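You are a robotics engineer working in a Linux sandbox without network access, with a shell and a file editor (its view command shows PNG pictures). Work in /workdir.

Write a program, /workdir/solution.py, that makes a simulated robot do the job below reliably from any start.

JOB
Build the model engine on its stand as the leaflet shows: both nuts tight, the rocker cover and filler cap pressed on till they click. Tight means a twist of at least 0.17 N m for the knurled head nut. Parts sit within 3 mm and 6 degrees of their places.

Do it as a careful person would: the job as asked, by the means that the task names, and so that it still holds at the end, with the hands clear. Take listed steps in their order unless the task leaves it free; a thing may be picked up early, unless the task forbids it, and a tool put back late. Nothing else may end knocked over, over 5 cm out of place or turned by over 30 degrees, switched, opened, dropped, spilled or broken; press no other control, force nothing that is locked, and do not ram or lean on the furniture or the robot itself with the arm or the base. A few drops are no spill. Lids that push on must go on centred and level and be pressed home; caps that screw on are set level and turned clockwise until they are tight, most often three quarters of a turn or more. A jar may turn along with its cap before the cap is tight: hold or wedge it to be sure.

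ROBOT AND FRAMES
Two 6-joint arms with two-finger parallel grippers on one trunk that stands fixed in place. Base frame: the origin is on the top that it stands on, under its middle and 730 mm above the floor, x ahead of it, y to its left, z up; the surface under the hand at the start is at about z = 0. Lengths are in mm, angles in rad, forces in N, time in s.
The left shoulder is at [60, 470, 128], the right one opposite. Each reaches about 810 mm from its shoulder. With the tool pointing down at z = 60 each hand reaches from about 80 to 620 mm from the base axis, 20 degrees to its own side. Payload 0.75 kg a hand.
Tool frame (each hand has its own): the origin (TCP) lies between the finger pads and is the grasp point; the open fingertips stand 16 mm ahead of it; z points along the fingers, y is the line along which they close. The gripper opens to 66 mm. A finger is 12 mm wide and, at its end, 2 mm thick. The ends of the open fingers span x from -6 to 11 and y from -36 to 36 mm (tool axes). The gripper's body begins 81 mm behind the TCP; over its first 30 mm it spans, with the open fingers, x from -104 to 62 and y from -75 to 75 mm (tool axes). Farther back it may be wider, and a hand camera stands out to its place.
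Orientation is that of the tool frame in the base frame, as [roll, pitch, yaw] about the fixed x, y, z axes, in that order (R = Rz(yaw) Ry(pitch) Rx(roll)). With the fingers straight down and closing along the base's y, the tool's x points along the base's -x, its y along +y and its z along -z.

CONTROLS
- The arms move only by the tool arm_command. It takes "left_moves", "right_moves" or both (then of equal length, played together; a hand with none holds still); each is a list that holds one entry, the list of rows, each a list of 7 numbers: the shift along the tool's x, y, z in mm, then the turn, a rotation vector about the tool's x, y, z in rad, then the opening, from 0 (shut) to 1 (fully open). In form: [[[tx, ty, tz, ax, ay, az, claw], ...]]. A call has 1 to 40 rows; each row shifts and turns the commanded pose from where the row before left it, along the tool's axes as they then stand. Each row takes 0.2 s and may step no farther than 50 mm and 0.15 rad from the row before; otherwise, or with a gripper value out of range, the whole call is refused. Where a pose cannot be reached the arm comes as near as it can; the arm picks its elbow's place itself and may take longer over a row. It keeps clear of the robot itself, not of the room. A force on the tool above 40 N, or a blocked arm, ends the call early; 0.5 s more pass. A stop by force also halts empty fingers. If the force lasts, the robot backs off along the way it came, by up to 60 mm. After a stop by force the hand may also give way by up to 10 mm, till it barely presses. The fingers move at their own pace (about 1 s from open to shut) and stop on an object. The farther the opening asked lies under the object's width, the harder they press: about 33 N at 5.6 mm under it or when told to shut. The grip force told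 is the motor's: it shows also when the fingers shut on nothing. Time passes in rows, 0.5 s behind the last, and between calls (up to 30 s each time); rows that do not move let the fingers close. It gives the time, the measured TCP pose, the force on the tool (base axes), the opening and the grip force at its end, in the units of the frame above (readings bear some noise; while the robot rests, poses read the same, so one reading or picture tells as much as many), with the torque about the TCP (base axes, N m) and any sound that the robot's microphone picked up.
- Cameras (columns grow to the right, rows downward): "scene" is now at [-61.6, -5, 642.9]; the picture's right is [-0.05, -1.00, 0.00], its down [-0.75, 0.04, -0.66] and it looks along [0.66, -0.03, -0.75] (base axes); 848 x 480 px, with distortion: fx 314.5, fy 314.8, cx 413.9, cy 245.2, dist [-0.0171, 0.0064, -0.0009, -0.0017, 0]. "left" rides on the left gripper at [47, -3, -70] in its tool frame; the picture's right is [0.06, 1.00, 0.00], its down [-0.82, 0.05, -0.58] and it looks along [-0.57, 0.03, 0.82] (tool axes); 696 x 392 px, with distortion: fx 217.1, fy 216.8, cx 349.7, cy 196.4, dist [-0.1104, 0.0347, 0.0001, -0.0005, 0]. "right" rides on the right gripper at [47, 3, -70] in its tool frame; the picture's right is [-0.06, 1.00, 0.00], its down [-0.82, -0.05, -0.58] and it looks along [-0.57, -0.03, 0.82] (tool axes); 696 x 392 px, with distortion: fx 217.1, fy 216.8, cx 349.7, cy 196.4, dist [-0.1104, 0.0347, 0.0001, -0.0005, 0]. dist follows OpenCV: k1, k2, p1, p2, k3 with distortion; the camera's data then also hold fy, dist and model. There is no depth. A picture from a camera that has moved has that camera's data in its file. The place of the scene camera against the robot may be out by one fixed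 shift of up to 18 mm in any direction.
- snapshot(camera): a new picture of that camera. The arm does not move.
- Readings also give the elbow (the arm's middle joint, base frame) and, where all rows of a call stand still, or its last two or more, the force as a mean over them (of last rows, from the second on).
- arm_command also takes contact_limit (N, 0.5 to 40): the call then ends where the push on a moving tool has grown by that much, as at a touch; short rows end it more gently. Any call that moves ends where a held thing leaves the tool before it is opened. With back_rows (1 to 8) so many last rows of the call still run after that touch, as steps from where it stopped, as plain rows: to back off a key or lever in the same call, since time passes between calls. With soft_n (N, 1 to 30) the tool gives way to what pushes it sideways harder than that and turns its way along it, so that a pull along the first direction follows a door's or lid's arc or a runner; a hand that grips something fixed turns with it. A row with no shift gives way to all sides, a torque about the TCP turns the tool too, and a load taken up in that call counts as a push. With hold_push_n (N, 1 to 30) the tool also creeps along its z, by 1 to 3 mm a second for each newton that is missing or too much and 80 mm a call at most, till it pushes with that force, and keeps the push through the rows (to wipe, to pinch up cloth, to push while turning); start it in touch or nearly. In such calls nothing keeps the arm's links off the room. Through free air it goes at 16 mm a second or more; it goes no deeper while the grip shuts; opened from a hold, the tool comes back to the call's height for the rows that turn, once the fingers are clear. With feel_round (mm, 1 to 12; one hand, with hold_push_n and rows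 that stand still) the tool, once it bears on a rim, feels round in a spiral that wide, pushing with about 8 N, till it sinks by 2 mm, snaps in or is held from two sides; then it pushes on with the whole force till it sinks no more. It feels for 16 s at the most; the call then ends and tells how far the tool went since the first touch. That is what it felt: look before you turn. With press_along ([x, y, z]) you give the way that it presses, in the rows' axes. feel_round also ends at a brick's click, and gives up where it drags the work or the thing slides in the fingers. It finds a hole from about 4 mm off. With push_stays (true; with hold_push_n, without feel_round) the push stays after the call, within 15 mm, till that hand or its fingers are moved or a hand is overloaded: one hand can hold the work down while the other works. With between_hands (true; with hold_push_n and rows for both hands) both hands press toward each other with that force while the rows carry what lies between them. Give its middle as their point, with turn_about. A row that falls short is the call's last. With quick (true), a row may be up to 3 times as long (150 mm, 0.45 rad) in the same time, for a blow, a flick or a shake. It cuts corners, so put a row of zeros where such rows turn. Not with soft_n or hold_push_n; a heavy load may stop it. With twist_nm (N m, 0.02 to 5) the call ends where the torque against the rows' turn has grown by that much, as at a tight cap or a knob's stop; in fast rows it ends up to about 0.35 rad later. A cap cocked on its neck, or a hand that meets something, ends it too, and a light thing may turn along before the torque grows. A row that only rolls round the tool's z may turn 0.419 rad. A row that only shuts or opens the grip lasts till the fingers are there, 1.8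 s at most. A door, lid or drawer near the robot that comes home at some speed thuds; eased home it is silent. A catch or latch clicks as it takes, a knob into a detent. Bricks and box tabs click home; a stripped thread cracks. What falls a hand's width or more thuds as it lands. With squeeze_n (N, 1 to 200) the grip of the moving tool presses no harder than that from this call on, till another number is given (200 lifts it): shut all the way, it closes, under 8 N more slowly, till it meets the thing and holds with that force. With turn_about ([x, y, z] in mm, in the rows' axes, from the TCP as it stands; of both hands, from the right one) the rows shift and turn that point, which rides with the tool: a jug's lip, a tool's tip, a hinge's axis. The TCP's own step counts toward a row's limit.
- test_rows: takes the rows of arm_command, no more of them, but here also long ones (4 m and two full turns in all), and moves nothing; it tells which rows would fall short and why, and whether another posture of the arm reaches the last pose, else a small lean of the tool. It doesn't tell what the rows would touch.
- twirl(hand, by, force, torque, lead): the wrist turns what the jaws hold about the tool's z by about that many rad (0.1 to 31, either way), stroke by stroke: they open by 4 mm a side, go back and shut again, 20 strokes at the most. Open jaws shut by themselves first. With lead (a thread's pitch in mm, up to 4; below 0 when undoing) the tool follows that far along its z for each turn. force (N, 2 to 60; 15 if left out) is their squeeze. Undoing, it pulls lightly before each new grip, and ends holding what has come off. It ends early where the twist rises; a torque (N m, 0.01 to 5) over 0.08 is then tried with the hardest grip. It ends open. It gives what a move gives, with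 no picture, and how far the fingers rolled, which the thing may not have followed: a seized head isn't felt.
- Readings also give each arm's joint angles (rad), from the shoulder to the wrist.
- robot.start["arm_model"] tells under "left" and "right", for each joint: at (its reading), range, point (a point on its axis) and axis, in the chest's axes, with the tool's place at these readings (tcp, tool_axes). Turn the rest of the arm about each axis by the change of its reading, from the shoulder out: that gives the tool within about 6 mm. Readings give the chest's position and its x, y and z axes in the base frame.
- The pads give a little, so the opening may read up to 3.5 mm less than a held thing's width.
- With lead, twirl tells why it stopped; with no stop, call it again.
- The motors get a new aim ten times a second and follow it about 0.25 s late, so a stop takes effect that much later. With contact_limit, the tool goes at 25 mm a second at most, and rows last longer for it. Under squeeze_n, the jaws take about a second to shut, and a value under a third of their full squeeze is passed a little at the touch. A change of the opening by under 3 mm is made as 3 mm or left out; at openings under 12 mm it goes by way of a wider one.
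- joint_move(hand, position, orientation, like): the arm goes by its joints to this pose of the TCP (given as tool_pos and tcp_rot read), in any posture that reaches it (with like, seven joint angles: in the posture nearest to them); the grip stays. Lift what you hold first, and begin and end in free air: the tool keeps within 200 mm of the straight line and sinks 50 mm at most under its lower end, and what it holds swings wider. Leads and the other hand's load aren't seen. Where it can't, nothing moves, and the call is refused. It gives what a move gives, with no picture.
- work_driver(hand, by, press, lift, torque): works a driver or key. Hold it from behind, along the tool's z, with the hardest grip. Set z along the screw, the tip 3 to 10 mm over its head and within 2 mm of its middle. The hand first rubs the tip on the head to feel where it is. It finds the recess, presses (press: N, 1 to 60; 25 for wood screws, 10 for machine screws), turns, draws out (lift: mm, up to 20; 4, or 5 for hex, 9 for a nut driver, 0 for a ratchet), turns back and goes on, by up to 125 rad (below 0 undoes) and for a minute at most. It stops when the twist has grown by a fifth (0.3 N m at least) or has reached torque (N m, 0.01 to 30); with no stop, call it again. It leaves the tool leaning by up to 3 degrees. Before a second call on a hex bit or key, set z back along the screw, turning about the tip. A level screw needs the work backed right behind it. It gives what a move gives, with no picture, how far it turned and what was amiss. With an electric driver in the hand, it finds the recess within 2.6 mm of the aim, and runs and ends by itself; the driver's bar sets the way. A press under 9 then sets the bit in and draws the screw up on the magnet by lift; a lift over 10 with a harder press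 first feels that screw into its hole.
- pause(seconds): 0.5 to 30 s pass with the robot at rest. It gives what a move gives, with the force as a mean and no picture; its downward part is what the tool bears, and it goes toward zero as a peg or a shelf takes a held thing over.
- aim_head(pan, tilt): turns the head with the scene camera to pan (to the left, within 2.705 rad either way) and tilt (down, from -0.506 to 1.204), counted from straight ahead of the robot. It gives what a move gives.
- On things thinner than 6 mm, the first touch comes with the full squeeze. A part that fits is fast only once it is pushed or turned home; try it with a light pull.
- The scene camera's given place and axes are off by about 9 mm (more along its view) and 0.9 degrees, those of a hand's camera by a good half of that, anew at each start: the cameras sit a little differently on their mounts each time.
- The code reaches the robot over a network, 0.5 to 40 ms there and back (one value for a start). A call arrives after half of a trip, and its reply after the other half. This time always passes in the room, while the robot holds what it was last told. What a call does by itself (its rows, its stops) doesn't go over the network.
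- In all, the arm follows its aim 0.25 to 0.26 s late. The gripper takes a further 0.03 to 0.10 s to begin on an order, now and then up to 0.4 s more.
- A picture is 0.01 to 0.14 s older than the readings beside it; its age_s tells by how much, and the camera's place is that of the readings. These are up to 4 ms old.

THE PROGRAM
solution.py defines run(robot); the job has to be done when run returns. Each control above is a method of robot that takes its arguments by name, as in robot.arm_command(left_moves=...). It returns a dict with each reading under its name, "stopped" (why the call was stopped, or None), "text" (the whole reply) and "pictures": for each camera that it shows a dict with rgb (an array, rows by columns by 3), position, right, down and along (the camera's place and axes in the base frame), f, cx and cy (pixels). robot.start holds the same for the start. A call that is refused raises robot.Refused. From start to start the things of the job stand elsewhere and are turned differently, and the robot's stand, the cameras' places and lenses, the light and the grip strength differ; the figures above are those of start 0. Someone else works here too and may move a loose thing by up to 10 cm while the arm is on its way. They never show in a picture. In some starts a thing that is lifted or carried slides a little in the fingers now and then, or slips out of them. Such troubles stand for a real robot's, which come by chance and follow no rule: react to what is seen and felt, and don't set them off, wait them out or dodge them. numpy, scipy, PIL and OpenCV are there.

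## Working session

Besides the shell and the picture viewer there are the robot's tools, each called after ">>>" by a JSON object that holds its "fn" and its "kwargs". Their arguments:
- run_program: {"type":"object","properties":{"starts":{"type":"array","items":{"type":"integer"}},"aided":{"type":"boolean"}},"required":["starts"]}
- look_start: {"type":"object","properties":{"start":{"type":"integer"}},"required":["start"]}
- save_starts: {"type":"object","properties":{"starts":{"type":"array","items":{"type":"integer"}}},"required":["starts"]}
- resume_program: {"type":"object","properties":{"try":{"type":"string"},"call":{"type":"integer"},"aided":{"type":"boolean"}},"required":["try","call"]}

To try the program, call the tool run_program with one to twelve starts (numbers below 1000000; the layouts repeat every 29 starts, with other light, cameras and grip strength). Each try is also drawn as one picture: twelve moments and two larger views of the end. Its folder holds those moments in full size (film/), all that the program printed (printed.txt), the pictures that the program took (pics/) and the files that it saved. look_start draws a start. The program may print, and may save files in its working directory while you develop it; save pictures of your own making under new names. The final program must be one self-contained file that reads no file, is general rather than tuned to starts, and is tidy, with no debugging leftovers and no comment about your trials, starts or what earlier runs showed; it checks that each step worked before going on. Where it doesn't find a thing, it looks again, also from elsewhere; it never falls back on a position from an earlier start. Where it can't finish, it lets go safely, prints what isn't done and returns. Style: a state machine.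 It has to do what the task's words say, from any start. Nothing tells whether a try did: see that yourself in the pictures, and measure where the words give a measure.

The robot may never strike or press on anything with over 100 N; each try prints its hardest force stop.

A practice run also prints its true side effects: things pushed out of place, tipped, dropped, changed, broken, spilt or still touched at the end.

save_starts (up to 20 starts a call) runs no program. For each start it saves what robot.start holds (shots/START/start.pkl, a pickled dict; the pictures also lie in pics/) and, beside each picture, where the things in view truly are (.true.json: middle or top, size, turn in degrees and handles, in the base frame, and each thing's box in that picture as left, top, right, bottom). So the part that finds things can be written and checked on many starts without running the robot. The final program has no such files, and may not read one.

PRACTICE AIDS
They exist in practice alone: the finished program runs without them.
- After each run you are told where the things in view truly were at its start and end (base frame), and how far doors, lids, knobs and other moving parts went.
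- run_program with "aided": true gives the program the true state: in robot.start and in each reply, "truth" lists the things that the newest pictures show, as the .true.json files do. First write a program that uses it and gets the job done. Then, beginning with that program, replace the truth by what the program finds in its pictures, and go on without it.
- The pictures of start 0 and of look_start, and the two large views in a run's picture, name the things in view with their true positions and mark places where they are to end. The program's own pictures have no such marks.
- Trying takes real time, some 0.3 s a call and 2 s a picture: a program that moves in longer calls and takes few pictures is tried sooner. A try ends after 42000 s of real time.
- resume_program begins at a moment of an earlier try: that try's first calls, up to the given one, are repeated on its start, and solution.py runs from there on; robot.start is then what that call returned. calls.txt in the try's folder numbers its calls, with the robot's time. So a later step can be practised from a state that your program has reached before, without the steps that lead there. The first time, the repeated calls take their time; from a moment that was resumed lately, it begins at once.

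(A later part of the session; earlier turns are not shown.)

```bash
cd /workdir && cat src/d_linkage.py src/e_belief.py src/f_picture.py
```

```text
from c_kit import *
# ----------------------------------------------------------------------------
# Arm kinematics
# ----------------------------------------------------------------------------

FLANGE = rot(-90 * DEG * Y) @ DOWN


class Linkage:
    """Waist, shoulder, elbow and a roll-pitch-roll wrist; all angles are zero with the arm straight up."""

    def __init__(self, model, chest):
        points = np.array(model['point']) + chest
        self.shoulder = points[1]
        self.links = length(np.diff([points[1], points[3], points[5], model['tcp'] + chest], axis=0))

    def chain(self, q):
        """The tool's pose, and a point on each joint's axis with that axis."""
        waist = rot(q[0] * Z)
        fore = waist @ rot((q[1] + q[2] - np.pi / 2) * Y)
        rolled = fore @ rot(q[3] * X)
        hand = rolled @ rot(q[4] * Y) @ rot(q[5] * X)
        elbow = self.shoulder + self.links[0] * waist @ (np.sin(q[1]), 0, np.cos(q[1]))
        wrist = elbow + self.links[1] * fore[:, 0]
        tool = pose(wrist + self.links[2] * hand[:, 0], hand @ FLANGE)
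        return (tool, np.array([self.shoulder, self.shoulder, elbow, wrist, wrist, wrist]),
                np.array([Z, waist[:, 1], waist[:, 1], fore[:, 0], rolled[:, 1], hand[:, 0]]))

    def tool(self, q):
        return self.chain(q)[0]

    def jacobian(self, q):
        """The tool's twist in its own frame for a turn of each joint."""
        tool, points, axes = self.chain(q)
        return np.hstack([cross(axes, tool[:3, 3] - points) @ tool[:3, :3], axes @ tool[:3, :3]]).T

    def levers(self, q):
        """The hand's lever for gravity about each joint, in units of the forearm's length."""
        tool, points, axes = self.chain(q)
        return (cross(apply(tool, -110 * Z) - points, -Z) * axes).sum(1) / self.links[1]

    def angles(self, tool):
        """The joint angles for a pose; the elbow is straight where it is out of reach."""
        upper, fore, hand = self.links
        wrist = apply(tool, -hand * Z) - self.shoulder
        elbow = np.arccos(np.clip((wrist @ wrist - upper ** 2 - fore ** 2) / (2 * upper * fore), -1, 1))
        shoulder = (np.arctan2(length(wrist[:2]), wrist[2])
                    - np.arctan2(fore * np.sin(elbow), upper + fore * np.cos(elbow)))
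        m = (rot(bearing(wrist) * Z) @ rot((shoulder + elbow - np.pi / 2) * Y)).T @ tool[:3, :3] @ FLANGE.T
        return np.array([bearing(wrist), shoulder, elbow, np.arctan2(m[1, 0], -m[2, 0]),
                         np.arccos(np.clip(m[0, 0], -1, 1)), np.arctan2(m[0, 1], m[0, 2])])
from d_linkage import *
# ----------------------------------------------------------------------------
# Belief: one Kalman filter over the arms' errors, the cameras' mounts and the parts
# ----------------------------------------------------------------------------

STATES = 180


def spread(shift, turn):
    """Standard deviations of a twist from mm and degrees, each one number or three."""
    return np.r_[np.broadcast_to(shift, 3), np.broadcast_to(turn, 3) * DEG]


class Belief:
    def __init__(self):
        self.cover = np.zeros((STATES, STATES))
        self.members = []

    def enrol(self, member, count):
        first = self.members[-1].slots.stop if self.members else 0
        self.members.append(member)
        return slice(first, first + count)

    def forget(self, slots, sigma):
        self.cover[slots] = self.cover[:, slots] = 0
        self.cover[slots, slots] = np.diag(np.square(sigma))

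    def between(self, outer, inner):
        """The pose of one frame in another, and its twist for a change of each state."""
        (a, da), (b, db) = outer.locate(), inner.locate()
        relative = inverse(a) @ b
        return relative, db - adjoint(inverse(relative)) @ da

    def doubt(self, outer, inner):
        slope = self.between(outer, inner)[1]
        return slope @ self.cover @ slope.T

    def update(self, slope, weight, pull):
        """Takes in a measurement of slope @ state, given as its weight and weight @ innovation."""
        gain = self.cover @ slope.T @ np.linalg.inv(np.eye(len(pull)) + weight @ slope @ self.cover @ slope.T)
        change = gain @ pull
        self.cover -= gain @ weight @ (slope @ self.cover)
        self.cover = (self.cover + self.cover.T) / 2
        for member in self.members:
            member.correct(change[member.slots])


class Ground:
    world = np.eye(4)

    def locate(self):
        return self.world, np.zeros((6, STATES))

    def relax(self):
        pass


GROUND = Ground()


class Frame:
    """An uncertain pose that rides on another frame."""

    def __init__(self, belief, parent=GROUND, local=np.eye(4), sigma=np.zeros(6)):
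        self.belief, self.slots = belief, belief.enrol(self, 6)
        self.put(parent, local, sigma)

    def put(self, parent, local, sigma):
        self.parent, self.local = parent, local
        self.belief.forget(self.slots, sigma)

    def correct(self, change):
        self.local = self.local @ nudge(change)

    @property
    def world(self):
        return self.parent.world @ self.local

    def locate(self):
        outer, slope = self.parent.locate()
        slope = adjoint(inverse(self.local)) @ slope
        slope[:, self.slots] += np.eye(6)
        return outer @ self.local, slope

    def hand_to(self, parent):
        self.local, slope = self.belief.between(parent, self)
        self.parent = parent
        carry = np.eye(STATES)
        carry[self.slots] = slope
        self.belief.cover = carry @ self.belief.cover @ carry.T

    def loosen(self, sigma, about=np.eye(4)):
        """Allows for a move since it was last seen, along and about the axes of a pose in its own frame."""
        root = adjoint(about) * sigma
        self.belief.cover[self.slots, self.slots] += root @ root.T

    def pin(self, outer, relative, sigma, about=np.eye(4)):
        """Takes in that it stands at a pose in another frame, to within sigma."""
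        now, slope = self.belief.between(outer, self)
        weight = np.diag(1 / np.square(sigma))
        self.belief.update(adjoint(inverse(about)) @ slope, weight,
                           weight @ twist_of(inverse(now @ about) @ relative @ about))


class TrueTool:
    """Where the fingers really are: the motors' angles plus fixed offsets, sag under gravity and play."""

    OFFSET = np.array([1.2, 1.2, 1.5, 2.5, 2.5, 2.5]) * DEG
    SAG = np.array([0, 0.3, 0.4, 1.0, 1.0, 0]) * DEG
    PLAY = np.array([0.05, 0.05, 0.07, 0.2, 0.2, 0.12]) * DEG

    def __init__(self, belief, linkage):
        self.belief, self.linkage = belief, linkage
        self.base = Frame(belief, sigma=spread(0.7, 0.1))
        self.slots = belief.enrol(self, 18)
        self.errors, self.motors = np.zeros((3, 6)), np.zeros(6)
        belief.forget(self.slots, np.r_[self.OFFSET, self.SAG, self.PLAY])

    def correct(self, change):
        self.errors += change.reshape(3, 6)

    def moved_to(self, motors):
        if np.abs(motors - self.motors).max() > 1e-6:
            self.motors, self.errors[2] = motors, 0
            self.belief.forget(slice(self.slots.stop - 6, self.slots.stop), self.PLAY)

    def relax(self):
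        """Lets the errors be learnt afresh to some degree."""
        self.belief.cover[self.slots, self.slots] += np.diag(np.r_[0.1 * self.OFFSET, 0.1 * self.SAG, self.PLAY] ** 2)

    def error_at(self, q):
        return self.errors[0] + self.errors[1] * self.linkage.levers(q) + self.errors[2]

    def world_at(self, motors):
        return self.base.world @ self.linkage.tool(motors + self.error_at(motors))

    @property
    def world(self):
        return self.world_at(self.motors)

    def locate(self):
        q = self.motors + self.error_at(self.motors)
        tool, jacobian = self.linkage.tool(q), self.linkage.jacobian(q)
        base, slope = self.base.locate()
        slope = adjoint(inverse(tool)) @ slope
        slope[:, self.slots] = np.hstack([jacobian, jacobian * self.linkage.levers(self.motors), jacobian])
        return base @ tool, slope

    def motors_for(self, world):
        """The motor angles that truly put the tool at a pose."""
        q = self.linkage.angles(inverse(self.base.world) @ world)
        return q - self.error_at(q - self.errors[0])
from e_belief import *
# ----------------------------------------------------------------------------
# Pictures, and fitting a shape to one
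# ----------------------------------------------------------------------------


def sample(image, pixels, how=cv2.INTER_LINEAR):
    return cv2.remap(image, np.asarray(pixels, np.float32), None, how, borderMode=cv2.BORDER_REPLICATE)


def contrast(change, inks):
    """How strongly a change of colour goes the way of each ink."""
    return np.where(inks == ANY, 0.8 * np.sqrt(np.einsum('...c,...c', change, change)),
                    1.7 * np.einsum('...c,...c', change, INKS[inks].astype(np.float32)))


class Picture:
    def __init__(self, data):
        self.rgb = cv2.GaussianBlur(np.asarray(data['rgb'], np.float32), (0, 0), 0.6)
        self.focal = np.array([data['f'], data.get('fy', data['f'])])
        self.middle = np.array([data['cx'], data['cy']])
        self.dist = np.array(data.get('dist', np.zeros(5)), float)
        self.size = np.array(self.rgb.shape[1::-1])
        self.blocked = np.zeros(self.rgb.shape[:2], np.uint8)
        self.slopes = {}

    def project(self, points):
        x, y = (np.clip(points[..., i] / np.maximum(points[..., 2], 1e-3), -4, 4) for i in (0, 1))
        k1, k2, p1, p2, k3 = self.dist
        r = x * x + y * y
        radial = 1 + r * (k1 + r * (k2 + r * k3))
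        return np.stack([x * radial + 2 * p1 * x * y + p2 * (r + 2 * x * x),
                         y * radial + 2 * p2 * x * y + p1 * (r + 2 * y * y)], -1) * self.focal + self.middle

    def rays(self, pixels):
        flat = (np.reshape(pixels, (-1, 1, 2)) - self.middle) / self.focal
        flat = cv2.undistortPointsIter(flat, np.eye(3), self.dist, None, None, (cv2.TERM_CRITERIA_COUNT, 30, 0))
        return np.c_[flat[:, 0], np.ones(len(flat))]

    def shows(self, points):
        """Which points of the camera's frame are in the picture and not behind the robot."""
        pixels = self.project(points)
        inside = (points[..., 2] > 10) & (pixels > 4).all(-1) & (pixels < self.size - 5).all(-1)
        column, row = pixels[inside].round().astype(int).T
        inside[inside] = self.blocked[row, column] == 0
        return inside

    def paint(self, mask, corners, grow=0):
        """Marks where a convex piece shows."""
        corners = corners[corners[:, 2] > 1]
        if len(corners) > 2:
            hull = cv2.convexHull((8 * np.clip(self.project(corners), -3000, 3000)).round().astype(np.int32))
            cv2.fillConvexPoly(mask, hull, 1, shift=3)
            if grow:
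                cv2.polylines(mask, [hull], True, 1, 2 * grow, shift=3)

    def slope(self, blur):
        if blur not in self.slopes:
            soft = cv2.GaussianBlur(np.sqrt(self.rgb), (0, 0), blur)
            self.slopes[blur] = [cv2.Sobel(soft, -1, 1 - i, i, scale=np.hypot(blur, 1) / 8) for i in (0, 1)]
        return self.slopes[blur]

    def edge_offsets(self, pixels, normals, inks, reach):
        """How far along each normal the likeliest edge lies, and how clear it is (0 to 1)."""
        steps = np.arange(-2 * np.ceil(reach + 1), 2 * np.ceil(reach + 1) + 1) / 2
        track = pixels[:, None] + normals[:, None] * steps[:, None]
        aside = normals[:, None, ::-1] * (1, -1)
        colour = sum(sample(self.rgb, track + k * aside, cv2.INTER_CUBIC) for k in (-1, 0, 1)) / 3
        fall = np.maximum(contrast(colour[:, :-2] - colour[:, 2:], inks[:, None]), 0)
        before, at, after = fall[:, :-2], fall[:, 1:-1], fall[:, 2:]
        merit = np.sqrt(at) * np.exp(-0.5 * (steps[2:-2] / reach) ** 2) * ((at > before) & (at >= after))
        best = np.arange(len(pixels)), merit.argmax(1)
        between = (before - after)[best] / np.minimum((before - 2 * at + after)[best], -1e-6) / 4
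        clear = np.clip((at[best] - 3) / (3 + 0.07 * colour.mean((1, 2))), 0, 1) * (merit[best] > 0)
        return steps[2:-2][best[1]] + np.clip(between, -0.5, 0.5), clear


class Outline:
    """A shape's visible edge points in a picture, and how they move with a twist of the shape."""

    def __init__(self, picture, shape, relative, others):
        eye = inverse(relative)[:3, 3]
        points, shown = shape.edges(eye)
        shown[shown] = ~shape.hides(points[shown] + unit(eye - points[shown]), eye, -0.7)
        self.facing = shown.sum()
        shown &= picture.shows(apply(relative, points))
        for other, placed, grow in others:
            into = inverse(placed)
            shown[shown] = ~other.hides(apply(into @ relative, points[shown] + 2 * unit(eye - points[shown])),
                                        into[:3, 3], grow)
        self.picture, self.points, self.rows = picture, points[shown], shape.rows[shown]
        self.inks = self.rows[:, 13].astype(int)
        self.place(relative)

    def place(self, relative):
        seen = apply(relative, self.points)
        self.pixels = self.picture.project(seen)
        shift = (self.picture.project(seen + 0.01 * relative[:3, :3].T[:, None]) - self.pixels).transpose(1, 2, 0) * 100
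        self.motion = np.concatenate([shift, cross(self.points[:, None], shift)], 2)
        self.normals = unit(np.einsum('nij,nj->ni', shift, self.rows[:, 3:6]))[:, ::-1] * (-1, 1)
        self.scale = self.picture.focal[0] / length(seen)

    def scores(self, pixels, pick, blur):
        """How well the picked points lie on edges of their kind, for many sets of pixels."""
        gx, gy = (sample(g, pixels) for g in self.picture.slope(blur))
        nx, ny = self.normals[pick].astype(np.float32).T[..., None]
        askew = gx * ny - gy * nx
        along = contrast(-gx * nx - gy * ny, self.inks[pick]) - 0.7 * np.sqrt(np.einsum('...c,...c', askew, askew))
        return np.clip(along / 0.8, 0, 1).mean(1)


def widened(doubt):
    return 1.5 * doubt + np.diag(spread(0.6, 0.4) ** 2)


class Fit:
    """A shape drawn onto the edges of a picture from a first guess, and held back by a prior."""

    FEWEST = 14
    good = False

    def __init__(self, picture, shape, prior, doubt, guess, others, reaches):
        self.relative, self.share, self.count, self.surprise = guess, 0.0, 0, 0.0
        stiffness = np.linalg.inv(widened(doubt))
        for turn, reach in enumerate(reaches):
            if turn % 2 == 0:
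                self.outline = outline = Outline(picture, shape, self.relative, others)
                self.count = len(outline.points)
                if self.count < self.FEWEST:
                    return
                edge = np.unique(outline.rows[:, 14], return_inverse=True)[1]
                noise = 0.3 ** 2 + np.bincount(edge)[edge] / 3 * (0.2 ** 2 + (0.1 * outline.scale) ** 2)
            outline.place(self.relative)
            offsets, clear = picture.edge_offsets(outline.pixels, outline.normals, outline.inks, reach)
            slope = np.einsum('ni,nij->nj', outline.normals, outline.motion)
            drift, step = twist_of(inverse(prior) @ self.relative), np.zeros(6)
            for tolerance in reach * np.array([1.0, 0.6, 0.5]):
                trust = clear / (1 + ((offsets - slope @ step) / tolerance) ** 2) ** 2 / noise
                self.weight, pull = slope.T @ (slope * trust[:, None]), slope.T @ (trust * offsets)
                step = np.linalg.solve(self.weight + stiffness, pull - stiffness @ drift)
            self.relative = self.relative @ nudge(step)
        self.shift = twist_of(inverse(prior) @ self.relative)
        self.pull = (self.weight + stiffness) @ self.shift
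        self.hits = clear * np.exp(-0.5 * ((offsets - slope @ step) / (0.55 + 0.1 * outline.scale)) ** 2)
        self.share = self.hits.mean()
        self.allow_for_flaws()
        change = np.linalg.solve(np.eye(6) + self.weight @ doubt, self.pull)
        self.surprise = np.sqrt(max(change @ doubt @ change, 0))

    def allow_for_flaws(self):
        """No shape is exact, so its pose is trusted only so far, and less where few of its edges agree."""
        middle = self.outline.points.mean(0)
        size = np.sqrt(((self.outline.points - middle) ** 2).sum(1).mean())
        slip = (0.05 + 0.1 / self.outline.scale.mean()) / max(self.share, 0.1)
        view = inverse(self.relative)[:3, 3] - middle
        root = adjoint(pose(middle)) @ np.c_[np.diag([1, 1, 1] + [2 / size] * 3), np.r_[0.7 * view / size, NIL]] * slip
        damping = np.linalg.inv(np.eye(6) + self.weight @ root @ root.T)
        self.weight, self.pull = damping @ self.weight, damping @ self.pull


def best_fit(picture, shape, prior, doubt, others):
    """Tries a grid of poses over all that the prior allows, and refines the best few."""
    outline = Outline(picture, shape, prior, others)
    count = len(outline.points)
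    if count < Fit.FEWEST:
        return Fit(picture, shape, prior, doubt, prior, others, (1.5,))
    sizes, axes = np.linalg.eigh(widened(doubt))
    root = axes * np.sqrt(np.maximum(sizes, 0))
    _, sway, modes = np.linalg.svd(outline.motion.reshape(-1, 6) @ root / np.sqrt(count), full_matrices=False)
    if sway[0] < 1.3:
        return Fit(picture, shape, prior, doubt, prior, others, (3, 2, 1.5))
    step = 1.5
    while np.prod(2 * np.round(2.7 * sway / step) + 1) > 6000:
        step *= 1.15
    levels = [np.arange(-n, n + 1) * step for n in np.round(2.7 * sway / step)]
    grid = lattice(*levels)
    grid = grid[length(grid / (sway + 1e-9)) < 3.4]
    twists = grid / (sway + 1e-9) @ modes @ root.T
    pick = np.unique(np.linspace(0, count - 1, 110).astype(int))
    moved = outline.points[pick] @ Rotation.from_rotvec(twists[:, 3:]).as_matrix().transpose(0, 2, 1)
    scores = outline.scores(picture.project(apply(prior, moved + twists[:, None, :3])), pick, max(1, round(step / 2.5)))
    scores -= 0.003 * length(grid / (sway + 1e-9)) ** 2
    fits, top = [], scores.max()
    while not fits or (len(fits) < 3 and scores.max() > max(0.75 * top, 0)):
        best = scores.argmax()
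        fits.append(Fit(picture, shape, prior, doubt, prior @ nudge(twists[best]), others,
                        (step + 2, step + 1, 3, 2, 1.5)))
        scores[length(grid - grid[best]) < 2.1 * step] = -1
    return max(fits, key=lambda fit: fit.share * min(1, fit.count / (0.7 * count)) - 0.003 * fit.surprise ** 2)
```

```bash
cd /workdir && cat src/g_arm.py src/h_world.py
```

```text
from f_picture import *
# ----------------------------------------------------------------------------
# One arm: moving it in spite of friction, and what it feels
# ----------------------------------------------------------------------------


def camera_pose(data):
    axes = Rotation.from_matrix(np.array([data['right'], data['down'], data['along']]).T).as_matrix()
    return pose(data['position'], axes)


class Stopped(Exception):
    """A move ended early, or did not get where it should."""


class Arm:
    STIFFNESS = np.array([70, 250, 215, 80, 75, 12]) * 1e3
    BAND, BAND_PER_LEVER = np.array([3, 4, 7, 3, 1.5, 4.5]) / 1e3, np.array([0, 6, 0, 0, 0, 0]) / 1e3
    DROOP_PER_LEVER = np.array([0, -11, -11, 0, 0, 0]) / 1e3
    LEAST_RUN = np.array([8, 0, 0, 12, 12, 16]) / 1e3
    WRIST_REACH, ELBOW_ASIDE = 601.0, 545.0

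    def __init__(self, robot, side, belief):
        start = robot.start
        self.robot, self.side = robot, side
        self.linkage = Linkage(start['arm_model'][side], np.array(start['chest position']))
        self.tool = TrueTool(belief, self.linkage)
        self.heard = ''
        self.read(start)
        self.mount = inverse(self.reading) @ camera_pose(start['pictures'][side])
        self.camera = Frame(belief, self.tool, self.mount, spread((3, 3, 7), 0.35))
        self.aim, self.aim_known = self.motors, False
        self.bias = np.zeros(6)
        self.opening, self.calibrated = WIDEST, False

    def read(self, reply):
        self.reply = reply
        self.stands_at(pose(reply[self.side + '_tool_pos'],
                            Rotation.from_euler('xyz', reply[self.side + '_tcp_rot']).as_matrix()))
        self.width = reply[self.side + '_width']
        self.force, self.moment = (np.array(reply[self.side + name]) for name in ('_wrist_force', '_moment'))
        self.heard += str(reply.get('heard') or '')

    def stands_at(self, reading):
        self.reading, self.motors = reading, self.linkage.angles(reading)
        self.tool.moved_to(self.motors)

    def strain(self, world):
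        """How near a pose lies to the arm's limits: 0 when easy, over 1 when out of reach."""
        q = self.tool.motors_for(world)
        stretch = length(apply(world, -self.linkage.links[2] * Z) - self.linkage.shoulder)
        elbow = self.linkage.shoulder[1] + self.linkage.links[0] * np.sin(q[1]) * np.sin(q[0])
        room = ((self.WRIST_REACH - stretch) / 25, (self.ELBOW_ASIDE + elbow) / 30, (2.75 - q[2]) / 0.3,
                (2.0 - abs(q[3])) / 0.5, (2.15 - q[4]) / 0.05, (q[4] - 0.2) / 0.3, (2.95 - abs(q[5])) / 0.4)
        return max(0.0, 1 - min(room))

    def friction(self, q):
        """The middle and half the width of the band in which the aim may lead a joint without moving it."""
        levers = self.linkage.levers(q)
        return self.bias + self.DROOP_PER_LEVER * levers, self.BAND + self.BAND_PER_LEVER * np.abs(levers)

    def take_aim(self, aim):
        """Sets the aim outright, after a control that has moved it by itself."""
        tool = self.linkage.tool(aim)
        try:
            self.read(self.robot.joint_move(hand=self.side, position=tool[:3, 3].tolist(),
                                            orientation=Rotation.from_matrix(tool[:3, :3]).as_euler('xyz').tolist()))
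            self.aim, self.aim_known = aim, not self.reply['stopped']
        except self.robot.Refused:
            self.aim_known = False
        if not self.aim_known:
            self.aim = self.motors

    @property
    def claw(self):
        return float(np.clip(self.opening / WIDEST, 0, 1))

    def play(self, rows, **how):
        """Runs rows, and tells why they were stopped."""
        for first in range(0, len(rows), 40):
            self.read(self.robot.arm_command(**{self.side + '_moves': [rows[first:first + 40]]}, **how))
            if self.reply['stopped']:
                self.aim, self.aim_known = self.motors, False
                break
        return self.reply['stopped']

    def rows_to(self, aims):
        rows = []
        for aim in aims:
            a, b = self.linkage.tool(self.aim), self.linkage.tool(aim)
            step = twist_of(inverse(a) @ b)
            count = int(max(length(step[:3]) / 48, length(step[3:]) / 0.145)) + 1
            way = [blend(a, b, i / count) for i in range(count + 1)]
            rows += [twist_of(inverse(c) @ d).tolist() + [self.claw] for c, d in zip(way, way[1:])]
            self.aim = aim
        return rows

    def send(self, aims, still=0):
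        if self.play(self.rows_to(aims + aims[-1:] * still)):
            raise Stopped(self.reply['stopped'])

    def aims_for(self, way):
        """Aims that lead each joint along a way of motor angles by as much as its friction takes."""
        if not self.aim_known:
            self.take_aim(self.motors + self.friction(self.motors)[0])
        lead, last, aims = 0, self.motors, []
        for q in way:
            middle, band = self.friction(q)
            lead, last = np.clip(lead + (q - last) / 0.0015, -1, 1), q
            aims.append(q + middle + lead * band)
        return aims

    def follow(self, way, still=0):
        """Moves through free air, and learns from where the joints come to rest."""
        before = way[-2] if len(way) > 1 else self.motors
        self.send(self.aims_for(way), still)
        if length(self.linkage.tool(way[-1])[:3, 3] - self.reading[:3, 3]) > 30:
            self.aim, self.aim_known = self.motors, False
            raise Stopped('the arm fell short')
        middle, band = self.friction(self.motors)
        lead = self.aim - self.motors - middle
        moved = np.abs(way[-1] - before) > 0.002
        self.bias += np.where(moved, 0.6 * (lead - band * np.sign(way[-1] - before)), lead - np.clip(lead, -band, band))
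        self.bias = np.clip(self.bias, -0.025, 0.025)

    def straight_way(self, goal, stride):
        here = self.tool.world
        step = twist_of(inverse(here) @ goal)
        count = int(max(length(step[:3]) / stride, length(step[3:]) / 0.1) * 1.5) + 1
        return [self.tool.motors_for(blend(here, goal, s))
                for s in np.sin(np.linspace(0, np.pi / 2, count + 1)[1:]) ** 2]

    def go(self, goal, stride=25.0, still=0):
        self.follow(self.straight_way(goal, stride), still)

    def come_down(self, goal):
        """Comes to a pose afresh from above, each joint from the same side, as friction allows no small step."""
        q = self.tool.motors_for(goal)
        away = self.tool.motors_for(pose(11 * Z) @ goal) - q
        away += np.where(away < -0.004, -1, 1) * np.maximum(self.LEAST_RUN - np.abs(away), 0)
        self.follow([q + share * away for share in (1, 1, 1, 0.65, 0.3, 0)])

    def push(self, goal, force=NIL, point=NIL):
        """Goes towards a pose as far as it can, with so much more lead as a force at a point of the tool takes."""
        force = self.tool.world[:3, :3].T @ force
        lead = self.linkage.jacobian(self.motors).T @ np.r_[force, cross(point, force)] / self.STIFFNESS
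        self.send([aim + lead for aim in self.aims_for(self.straight_way(goal, 6))], 1)

    def jaws(self, opening, squeeze=200):
        """Lets the arm go slack, and then moves the fingers."""
        rows = self.rows_to(self.aims_for([self.motors]))
        self.opening = opening
        if self.play(rows + [[0.0] * 6 + [self.claw]], squeeze_n=squeeze):
            raise Stopped(self.reply['stopped'])

    def roll(self, angle, **how):
        """Turns the hand about its own axis to an angle of the last joint, and tells why it was stopped."""
        self.aims_for([])
        by = float(angle - self.aim[5])
        count = int(abs(by) / 0.41) + 1
        self.aim = np.r_[self.aim[:5], angle]
        return self.play([[0.0] * 5 + [by / count, self.claw]] * count, **how)
from g_arm import *
# ----------------------------------------------------------------------------
# The world: where the parts are believed to be, kept up to date by looking
# ----------------------------------------------------------------------------


NUDGED, SHIFTED = spread((3, 3, 0.3), (0.2, 0.2, 2)), spread((30, 30, 0.5), (0.3, 0.3, 10))


class Part(Frame):
    def __init__(self, belief, kind):
        super().__init__(belief)
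        self.kind, self.name = kind, kind.name
        self.found = self.mounted = False

    @property
    def shape(self):
        return self.kind.shape_at(self.world)

    @property
    def middle(self):
        return apply(self.world, self.kind.height / 2 * Z)

    @property
    def held(self):
        return isinstance(self.parent, TrueTool)


class View:
    """A picture with the camera that took it."""

    def __init__(self, world, camera, data):
        self.world, self.camera, self.picture = world, camera, Picture(data)
        self.fits = {}
        into = inverse(camera.world)
        for arm in world.arms:
            tool = into @ arm.tool.world
            pieces = [apply(tool, finger_points(arm.width, side)) for side in (-1, 1)]
            if arm.camera is not camera:
                pieces += [apply(tool, corners) for corners in PALM.pieces()]
                joints = apply(into, arm.linkage.chain(arm.motors)[1])
                pieces += [(joints[i:i + 2, None] + lattice(*[(-28, 28)] * 3)).reshape(-1, 3) for i in (1, 2)]
            for corners in pieces:
                self.picture.paint(self.picture.blocked, corners, 4)

    def others(self, part):
        into = inverse(self.camera.world)
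        return [(other.shape, into @ other.world, 1.0) for other in self.world.present() if other is not part]

    def match(self, part, leeway=None):
        """Fits a part where it is believed to be, with more leeway if it may have moved."""
        belief = self.world.belief
        relative, slope = belief.between(self.camera, part)
        doubt = slope @ belief.cover @ slope.T + (0 if leeway is None else np.diag(leeway ** 2))
        fit = self.fits[part] = best_fit(self.picture, part.shape, relative, doubt, self.others(part))
        return fit

    def shows(self, part):
        return part in self.fits and self.fits[part].good

    def track(self, part, leeway=None, need=0.4):
        """Takes in where a part shows, and tells whether it did."""
        fit, moved = self.match(part), False
        if leeway is not None and fit.count >= Fit.FEWEST and (fit.share < 0.7 or fit.surprise > 4):
            loose = self.match(part, leeway)
            if loose.share > (1.0 if fit.surprise > 4.5 else 1.15) * fit.share:
                fit, moved = loose, True
        self.fits[part] = fit
        fit.good = bool(fit.share > need + 0.1 * (fit.surprise > 4.5))
        if not fit.good:
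            return False
        belief = self.world.belief
        if moved:
            part.loosen(leeway)
        if fit.surprise > 4.5:
            belief.cover[part.slots, part.slots] += np.outer(fit.shift, fit.shift) / 4
            self.camera.loosen(spread(0.05, 0.03))
            self.camera.parent.relax()
        belief.update(belief.between(self.camera, part)[1], fit.weight, fit.pull)
        return True


class World:
    def __init__(self, robot):
        self.robot, self.belief = robot, Belief()
        self.arms = [Arm(robot, side, self.belief) for side in ('left', 'right')]
        self.scene, self.whites = Frame(self.belief), {}
        self.board, self.leaflet, self.stand = (Part(self.belief, kind) for kind in (BOARD, LEAFLET, STAND))
        self.parts = [Part(self.belief, kind) for kind in KINDS for _ in kind.seats]
        for arm in self.arms:
            self.check_mount(arm, robot.start['pictures'][arm.side])

    def present(self):
        return [part for part in [self.stand] + self.parts if part.found]

    def named(self, name):
        return next(part for part in [self.stand] + self.parts if part.name == name)

    def check_mount(self, arm, data):
        """Learns how a hand camera really sits from where its own fingers show."""
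        relative, slope = self.belief.between(arm.camera, arm.tool)
        fit = best_fit(Picture(data), fingers_shape(arm.width), relative, slope @ self.belief.cover @ slope.T, ())
        if fit.share > 0.6:
            self.belief.update(slope, fit.weight, fit.pull)
        return fit.share > 0.6

    def view(self, arm=None):
        name = arm.side if arm else 'scene'
        data = self.robot.snapshot(camera=name)['pictures'][name]
        if arm:
            arm.stands_at(camera_pose(data) @ inverse(arm.mount))
        return View(self, arm.camera if arm else self.scene, data)

    def look(self, arm, *focus):
        """Takes a picture, and takes in the parts in focus, each with its leeway, and then the large ones nearby."""
        view = self.view(arm)
        for part, leeway in focus:
            view.track(part, leeway)
        for part in self.present():
            near = arm is None or length(part.middle - view.camera.world[:3, 3]) < 300
            if near and part.kind.ways != ROUND and not part.held and part not in view.fits:
                view.track(part, None, 0.5)
        return view

    def floor_at(self, place):
        return BOARD_TOP * (np.abs(apply(inverse(self.board.world), place)[..., :2]) < BOARD_HALF).all(-1)

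    def edge_near(self, place):
        """The way out over the board's nearest edge, and how far beyond it a place lies."""
        local = apply(inverse(self.board.world), place)[:2]
        beyond = np.abs(local) - BOARD_HALF
        return self.board.world[:3, beyond.argmax()] * np.sign(local[beyond.argmax()]), beyond.max()
```

```bash
cd /workdir && cat src/i_finding.py src/k_scout.py
```

```text
from h_world import *
# ----------------------------------------------------------------------------
# Finding the board and the parts without knowing where they are
# ----------------------------------------------------------------------------

GASKET_RISERS = 8.5
BOARD_GRID = lattice(np.arange(-150, 151, 10), np.arange(-370, 371, 10), [BOARD_TOP])
CELL = 2.0
CELLS = lattice(np.arange(-280, 261, CELL), np.arange(-490, 491, CELL), [14]).reshape(-1, 491, 3)
LEVEL, LYING, LOOSE = spread((20, 20, 0.4), (0.2, 0.2, 8)), spread((1.5, 20, 20), (12, 2, 0.1)), spread((20, 20, 3), 8)


def find_board(view):
    """The board is the grey rectangle that has the green table all round it."""
    picture, board = view.picture, view.world.board
    into = inverse(view.camera.world)
    xs, ys = np.arange(60, 680, 4), np.arange(-600, 560, 4)
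    colour = sample(picture.rgb, picture.project(apply(into, lattice(xs, ys, [BOARD_TOP]))).reshape(len(xs), -1, 2))
    green = colour @ np.float32([-0.5, 1, -0.5]) / (colour.sum(2) + 20)
    green = np.clip(green, *np.percentile(green, (25, 75)))
    best = []
    for turn in np.arange(-12, 13) * DEG:
        cells = apply(spin(-turn), lattice(np.arange(-220, 221, 4), np.arange(-420, 421, 4), [0]))
        outside = (np.abs(cells[:, :2]) - BOARD_HALF).max(1).reshape(111, -1)
        pattern = np.sign(outside) * (np.abs(outside) < 22)
        pattern -= np.abs(pattern) * pattern.sum() / np.abs(pattern).sum()
        _, score, _, (j, i) = cv2.minMaxLoc(cv2.matchTemplate(green.astype('f4'), pattern.astype('f4'), cv2.TM_CCORR))
        best.append((score, turn, xs[i] + 220, ys[j] + 420))
    _, turn, x, y = max(best)
    return enter(view, board, pose((x, y, 0)) @ spin(turn), spread((20, 20, 0.1), (0.01, 0.01, 3)))


def enter(view, part, seen, sigma):
    """Puts a part into the belief at the pose where a picture shows it."""
    belief = view.world.belief
    part.put(GROUND, seen, sigma)
    relative, slope = belief.between(view.camera, part)
    fit = view.fits[part] = Fit(view.picture, part.shape, relative, slope @ belief.cover @ slope.T, relative,
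                                view.others(part), (4, 3, 2, 1.5))
    part.found = bool(fit.share > 0.3)
    if part.found:
        belief.update(slope, fit.weight, fit.pull)
    return part.found


@dataclass
class Sighting:
    merit: float
    kind: Kind
    world: np.ndarray
    sigma: np.ndarray
    odds: float
    span: float = 0.0   # how many pixels of edge it explains

    @property
    def middle(self):
        return apply(self.world, self.kind.height / 2 * Z)


class Finder:
    """Explains the sharp edges in a picture that belong to nothing known as missing parts."""

    def __init__(self, view):
        self.view, self.world, self.picture, self.eye = view, view.world, view.picture, view.camera.world
        world, picture, board = self.world, self.picture, self.world.board.world
        self.into, self.others = inverse(self.eye), view.others(None)
        grid = apply(self.into @ board, BOARD_GRID)
        grid = grid[picture.shows(grid)]
        if len(grid) > 300:
            world.whites[view.camera] = np.median(sample(picture.rgb, picture.project(grid)[None])[0], 0) + 1
        self.white = world.whites.get(view.camera, np.full(3, 100.0))
        self.scale = picture.focal[0] / (1.15 * self.eye[2, 3])
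        self.known = picture.blocked.copy()
        pieces = [apply(board, corners) for corners in FIXTURES.pieces()] + ROBOT.pieces()
        pieces += [apply(board, lattice((x - 3, x + 3), (y - 3, y + 3), (0, BOARD_TOP)))
                   for x, y in BOARD_HALF * lattice((-1, 1), (-1, 1))]
        for corners in pieces:
            picture.paint(self.known, apply(self.into, corners), round(2.4 + 2 * self.scale))
        for part in world.present():
            self.explain(part)
        self.cells = apply(board, CELLS)
        seen = apply(self.into, self.cells)
        behind = inverse(world.leaflet.world)
        self.pixels = picture.project(seen)
        self.shown = picture.shows(seen) & (length(seen) < 1.7 * self.eye[2, 3] + 20)
        self.shown[self.shown] = ~LEAFLET.shape.hides(apply(behind, self.cells[self.shown]),
                                                      apply(behind, self.eye[:3, 3]), 2 + 3 / self.scale)

    def explain(self, part):
        for corners in part.shape.pieces():
            self.picture.paint(self.known, apply(self.into @ part.world, corners), round(2.4 + 3 * self.scale))

    def bare(self):
        """The cells of the table that this picture shows."""
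        return self.shown & (sample(self.known, self.pixels, cv2.INTER_NEAREST) == 0)

    def is_bare(self, place):
        return not sample(self.known, self.picture.project(apply(self.into, [[place]])), cv2.INTER_NEAREST).any()

    def spots(self, size):
        """Places round which unexplained edges run in all directions, the clearest first."""
        gx, gy = self.picture.slope(1)
        xx, xy, yy = ((a * b).sum(2) for a, b in ((gx, gx), (gx, gy), (gy, gy)))
        sharp = np.sqrt(xx + yy) + 1e-6
        weight = np.clip(sharp - max(0.15, 3 * np.median(sharp)), 0, 1) / sharp ** 2 * (self.known == 0)
        xx, xy, yy = (cv2.GaussianBlur(sample(weight * t, self.pixels) * self.bare(), (0, 0), 0.45 * size / CELL)
                      for t in (xx, xy, yy))
        odd, spots = (xx + yy - np.hypot(xx - yy, 2 * xy)) * np.sqrt(self.scale), []
        peaks = odd * (odd == cv2.dilate(odd, np.ones((7, 7))))
        while len(spots) < 40 and peaks.max() > 0.06:
            column, row = cv2.minMaxLoc(peaks)[3]
            spots.append((float(peaks.max()), self.cells[row, column]))
            cv2.circle(peaks, (column, row), round(size / CELL), 0, -1)
        return spots

    def on_level(self, pixel, height):
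        """Where the ray through a pixel meets a level plane."""
        ray = self.eye[:3, :3] @ self.picture.rays(pixel)[0]
        return self.eye[:3, 3] + ray * (height - self.eye[2, 3]) / min(ray[2], -0.01)

    def attitudes(self, kind, place):
        """The ways in which a part may rest near a place: axes, how firmly they are known, and how likely."""
        headings = [0] if kind.ways == ROUND else np.arange(0, 360 / kind.ways, 7.5) * DEG
        ways = [(rot(heading * Z), LEVEL, 1.0) for heading in headings]
        out, beyond = self.world.edge_near(place)
        if kind.ways == ROUND:
            for heading in np.arange(0, 360, 20) * DEG:
                toppled = np.cos(heading) > 0.7 and beyond > 0
                ways += [(rot((bearing(out) + heading) * Z) @ rot(90 * DEG * Y), LYING, 0.98 if toppled else 0.88)]
            ways += [(rot(np.pi * Y), LEVEL, 0.9)]
        if abs(beyond) < kind.size + 8 and kind.height < 20 and kind.name != 'gasket':
            tilts = (12, 26, 40, 54) if kind.ways == ROUND else (8, 18)
            ways += [(rot(tilt * DEG * cross(Z, out)) @ rot((bearing(out) + heading) * Z), LOOSE, 0.93)
                     for tilt in tilts for heading in headings]
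        return ways

    def rested(self, kind, axes, pixel):
        """The pose with these axes that rests on the board or the table, with its middle at a pixel."""
        bulk = (kind.shape.corners - kind.height / 2 * Z) @ axes.T
        height, slanted = BOARD_TOP / 2 - bulk[:, 2].min(), 0.03 < abs(axes[2, 2]) < 0.998
        for _ in range(2):
            under = self.world.floor_at(self.on_level(pixel, height) + bulk * (1 if slanted else 0.5))
            height = (under - bulk[:, 2]).max() + {'gasket': GASKET_RISERS, 'stand': FEET}.get(kind.name, 0)
        return pose(self.on_level(pixel, height), axes) @ pose(-kind.height / 2 * Z)

    def tint_match(self, kind, relative):
        """How well the colours at a pose are those of a kind, from 0 to 1."""
        paints = kind.shape_at(self.eye @ relative).paints
        points = apply(relative, paints[:, :3])
        shown = ((unit(points) * (paints[:, 3:6] @ relative[:3, :3].T)).sum(1) < -0.25) & self.picture.shows(points)
        if not shown.any():
            return 0.7
        colour = sample(self.picture.rgb, self.picture.project(points[shown])[None])[0] / self.white + 0.01
        chroma, tint = colour / colour.sum(1)[:, None] - 1 / 3, paints[shown, 6:]
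        alike = np.exp(-(length(unit(chroma) - unit(tint)) / 0.5) ** 2)
        alike *= np.clip(length(chroma) / (0.35 * length(tint) + 1e-9), 0, 1)
        alike = np.where(tint.any(1), alike, np.exp(-(length(chroma) / 0.08) ** 2))
        return np.maximum(alike, 0.7 * ((colour * self.white).min(1) > 200)).mean()

    def rib_match(self, kind, ribs, relative):
        """Tells the ends of a lying part apart: 1 where the shade changes more at its ribs than at the other end."""
        if ribs is None:
            return 1.0
        facing = 6.5 * apply(spin(bearing(inverse(relative)[:3, 3])), ring(18)[np.arange(-2, 3)])
        low, high = (sample(self.picture.rgb, self.picture.project(apply(relative, facing + heights[:, None, None] * Z)))
                     for heights in np.r_[ribs, kind.height - ribs] + [[-0.8], [0.8]])
        here, there = np.abs(high - low).reshape(2, -1).mean(1) + 2
        return min(1.0, here / (1.6 * there))

    def judge(self, guess, turning=10):
        """Draws a guessed sighting onto the picture, turning it by about so many degrees at most, and rates it."""
        kind, start = guess.kind, self.into @ guess.world
        shape = kind.shape_at(guess.world)
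        doubt = np.diag(np.minimum(np.hypot(guess.sigma, spread(2, 0.7)), spread(5, turning)) ** 2)
        fit = Fit(self.picture, shape, start, doubt, start, self.others, (4, 3, 3, 2, 1.5))
        if not fit.share:
            return replace(guess, merit=0.0, span=0.0)
        whole = fit.count / fit.outline.facing
        looks = self.tint_match(kind, fit.relative) * self.rib_match(kind, shape.ribs, fit.relative)
        turn = rotvec(start[:3, :3].T @ fit.relative[:3, :3]) * (guess.sigma[3:] > 3 * DEG)
        middle = self.picture.project(apply(fit.relative, kind.height / 2 * Z))
        gaps = np.minimum(length(np.diff(fit.outline.pixels, axis=0)), 2.5 * fit.outline.scale[1:])
        return replace(guess, merit=fit.share * guess.odds * np.sqrt(looks * whole), span=gaps @ fit.hits[1:],
                       world=self.rested(kind, guess.world[:3, :3] @ rot(turn), middle))

    def sight(self, kinds, place):
        """The best explanations of what shows at a place."""
        trials, sightings = [], []
        pixel = self.picture.project(apply(self.into, place))
        scale = self.picture.focal[0] / length(place - self.eye[:3, 3])
        for kind in kinds:
            radius = (0.8 * max(kind.size, kind.height / 2) + 8) * scale
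            step = max(2.0, 2 * scale, radius / 14)
            shifts = lattice(*[np.arange(-radius, radius + 1, step)] * 2)
            shifts = shifts[length(shifts) <= 1.05 * radius]
            for axes, sigma, odds in self.attitudes(kind, place):
                outline = Outline(self.picture, kind.shape_at(axes), self.into @ self.rested(kind, axes, pixel), ())
                if len(outline.points) >= 30:
                    pick = np.unique(np.linspace(0, len(outline.points) - 1, 50).astype(int))
                    scores = outline.scores(outline.pixels[pick] + shifts[:, None], pick, round(step / 2))
                    guess = self.rested(kind, axes, pixel + shifts[scores.argmax()])
                    tint = 0.2 + 0.8 * np.sqrt(self.tint_match(kind, self.into @ guess))
                    trials.append(Sighting(scores.max() * odds * tint, kind, guess, sigma, odds))
        trials.sort(key=lambda trial: -trial.merit)
        for kind in kinds:
            sightings += [self.judge(trial) for trial in [trial for trial in trials if trial.kind is kind][:6]
                          if trial.merit > max(0.6 * trials[0].merit, 0.15)]
        return sightings


def ranked(sightings):
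    """The best first, where those that explain less of the picture than others count for less."""
    most = max([sighting.span for sighting in sightings], default=0) + 1e-6
    return sorted((replace(sighting, merit=sighting.merit * np.sqrt(sighting.span / most)) for sighting in sightings),
                  key=lambda sighting: -sighting.merit)
from j_plan import *
# ----------------------------------------------------------------------------
# Looking about: the survey, the arms' calibration, and the search for parts
# ----------------------------------------------------------------------------


@dataclass(eq=False)
class Lead:
    """Something unexplained, and from where it was seen."""
    strength: float
    place: np.ndarray
    eye: np.ndarray


class Scout:
    def __init__(self, world):
        self.world, self.leads, self.blanks = world, [], []
        self.unseen = np.ones(CELLS.shape[:2], np.float32)

    def missing(self, large=False):
        parts = [part for part in [self.world.stand] + self.world.parts if not part.found]
        return list(dict.fromkeys(part.kind for part in parts if not large or part.kind.ways != ROUND))

    def adopt(self, view, sighting):
        world = self.world
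        part = next(part for part in [world.stand] + world.parts if part.kind is sighting.kind and not part.found)
        sigma = sighting.sigma
        if np.ptp(world.floor_at(apply(sighting.world, 1.2 * part.kind.shape.corners))):
            sigma = np.hypot(sigma, spread(3 if part.kind.ways == ROUND else 1.5, (1.2, 1.2, 0)))
        if enter(view, part, sighting.world, sigma):
            into = inverse(part.world)
            self.leads = [lead for lead in self.leads if not part.kind.shape.hides(
                apply(into, [lead.place + 15 * unit(lead.place - lead.eye)]), apply(into, lead.eye), 6)[0]]
        return part

    def survey(self, pan):
        """Finds the board, the leaflet and the large parts with the scene camera."""
        world = self.world
        world.robot.aim_head(pan=pan, tilt=1.0)
        data = world.robot.snapshot(camera='scene')['pictures']['scene']
        world.scene.put(GROUND, camera_pose(data), spread((9, 9, 11), 0.85))
        view = View(world, world.scene, data)
        if not (view.track(world.board) if world.board.found else find_board(view)):
            return
        world.leaflet.put(world.board, pose((178, 0, 0)), spread((10, 25, 1), (0.1, 1, 1.5)))
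        for part in world.present() + [world.leaflet]:
            if part.kind.ways != ROUND:
                view.track(part)
        for kind in sorted(self.missing(True), key=lambda kind: -kind.size):
            finder, sightings = Finder(view), []
            for _, place in finder.spots(np.clip(0.7 * kind.size, 28, 50))[:14]:
                sightings += finder.sight([kind], place)
                if any(sighting.merit > 0.75 for sighting in sightings):
                    break
            best = max(sightings, key=lambda sighting: sighting.merit, default=None)
            if best and best.merit > 0.42:
                self.adopt(view, best)

    def calibrate(self, arm):
        """Learns an arm's errors by looking at known parts in several postures; tells in how many it saw them."""
        world, shoulder, seen = self.world, arm.linkage.shoulder, 0
        near = min((part for part in world.present() if part.name in ('stand', 'block', 'head')),
                   key=lambda part: length(part.middle - shoulder))
        for part, turn, lean, height in ((near, -70, 0, 150), (near, 60, 0, 135), (world.stand, 100, 25, 190),
                                         (world.stand, 0, 20, 190), (world.stand, -100, 25, 190)):
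            out = unit((part.middle - shoulder) * (1, 1, 0))
            axes = rot(bearing(out) * Z) @ rot(-lean * DEG * Y) @ rot(turn * DEG * Z) @ DOWN
            place = part.middle * (1, 1, 0) + height * (Z - 0.7 * np.tan(lean * DEG) * out)
            fly(world, arm, lifted(arm, pose(place, axes)))
            seen += any(fit.good for fit in world.look(arm, (part, SHIFTED)).fits.values())
            if not turn:
                world.check_mount(arm, world.robot.snapshot(camera=arm.side)['pictures'][arm.side])
        return seen

    def note(self, finder):
        """Keeps what a picture leaves unexplained, and what it shows to be bare."""
        self.unseen *= 1 - finder.bare() * (0.6 if finder.view.camera is self.world.scene else 0.9)
        for strength, place in finder.spots(20):
            if all(length(place - old) > 18 for old in self.blanks + [lead.place for lead in self.leads]):
                self.leads.append(Lead(strength, place, finder.eye[:3, 3]))

    def begin_search(self):
        park(self.world)
        self.leads, self.blanks = [], []
        self.unseen[:] = 1
        self.note(Finder(self.world.look(None, (self.world.board, None))))

    def next_place(self):
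        """The nearest clear lead; failing that, the place that has been seen least."""
        world = self.world
        clear = [lead for lead in self.leads if lead.strength > 0.2]
        if clear:
            return max(clear, key=lambda lead: lead.place[1] + 300 * min(lead.strength, 0.35)).place
        cells = apply(world.board.world, CELLS)
        beyond = np.maximum((np.abs(CELLS[..., :2]) - BOARD_HALF).max(2), 0)
        chance = self.unseen * (Relief(world).clearance(cells) > 8) * np.exp(-(beyond / 70) ** 2)
        chance = cv2.GaussianBlur(chance, (0, 0), 12 / CELL)
        faint = max(self.leads, key=lambda lead: lead.strength, default=None)
        if faint and faint.strength > 0.25 * chance.max():
            return faint.place
        return cells[np.unravel_index(chance.argmax(), chance.shape)]

    def inspect(self, place):
        """Looks at a place, from several sides where in doubt, and adopts the missing part that is there."""
        world, finders, guesses, best = self.world, [], [], None
        self.leads = [lead for lead in self.leads if length(lead.place - place) > 10]
        self.unseen[length(apply(world.board.world, CELLS) - place) < 20] *= 0.3
        crowded = any(length(lead.place - place) < 90 and lead.strength > 0.2 for lead in self.leads)
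        tallest = max(kind.height for kind in self.missing())
        for least, margin in ((0.55, 0.12), (0.36, 0.06), (0.33, 0)):
            lowest = 55 if best and best.kind.height < 40 and not crowded else max(85, tallest + 25)
            view = visit(world, place, (world.board, None), lowest=lowest, unlike=[old.eye[:3, 3] for old in finders])
            if not view:
                break
            finder = Finder(view)
            finders.append(finder)
            spots = [spot for _, spot in finder.spots(20) if length(spot - place) < 25]
            guesses += ranked(finder.sight(self.missing(), spots[0] if spots else place))[:5]
            guesses = ranked([agreed(finders, guess) for guess in guesses]) if finders[1:] else guesses
            if not guesses or (guesses[0].merit < 0.3 and not spots):
                break
            best = guesses[0]
            rivals = [guess.merit for guess in guesses if length(guess.middle - best.middle) < 15
                      and (guess.kind is not best.kind or guess.world[:3, 2] @ best.world[:3, 2] < 0.85)]
            print('   sight', [(g.kind.name, round(tilt_of(g.world) / DEG), round(float(g.merit), 2)) for g in guesses[:4]])  # DEBUG
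            if best.merit >= max(least, max(rivals, default=0) + margin) and (best.sigma is LEVEL or finders[1:]):
                if self.adopt(view, best).found:
                    return self.note(Finder(view))
        self.blanks.append(place)
        for finder in finders[:1]:
            self.note(finder)


def agreed(finders, guess):
    """A sighting as several pictures rate it together."""
    verdicts = [finder.judge(guess, 3) for finder in finders]
    return replace(verdicts[-1], merit=np.mean([verdict.merit for verdict in verdicts]),
                   span=sum(verdict.span for verdict in verdicts))
```

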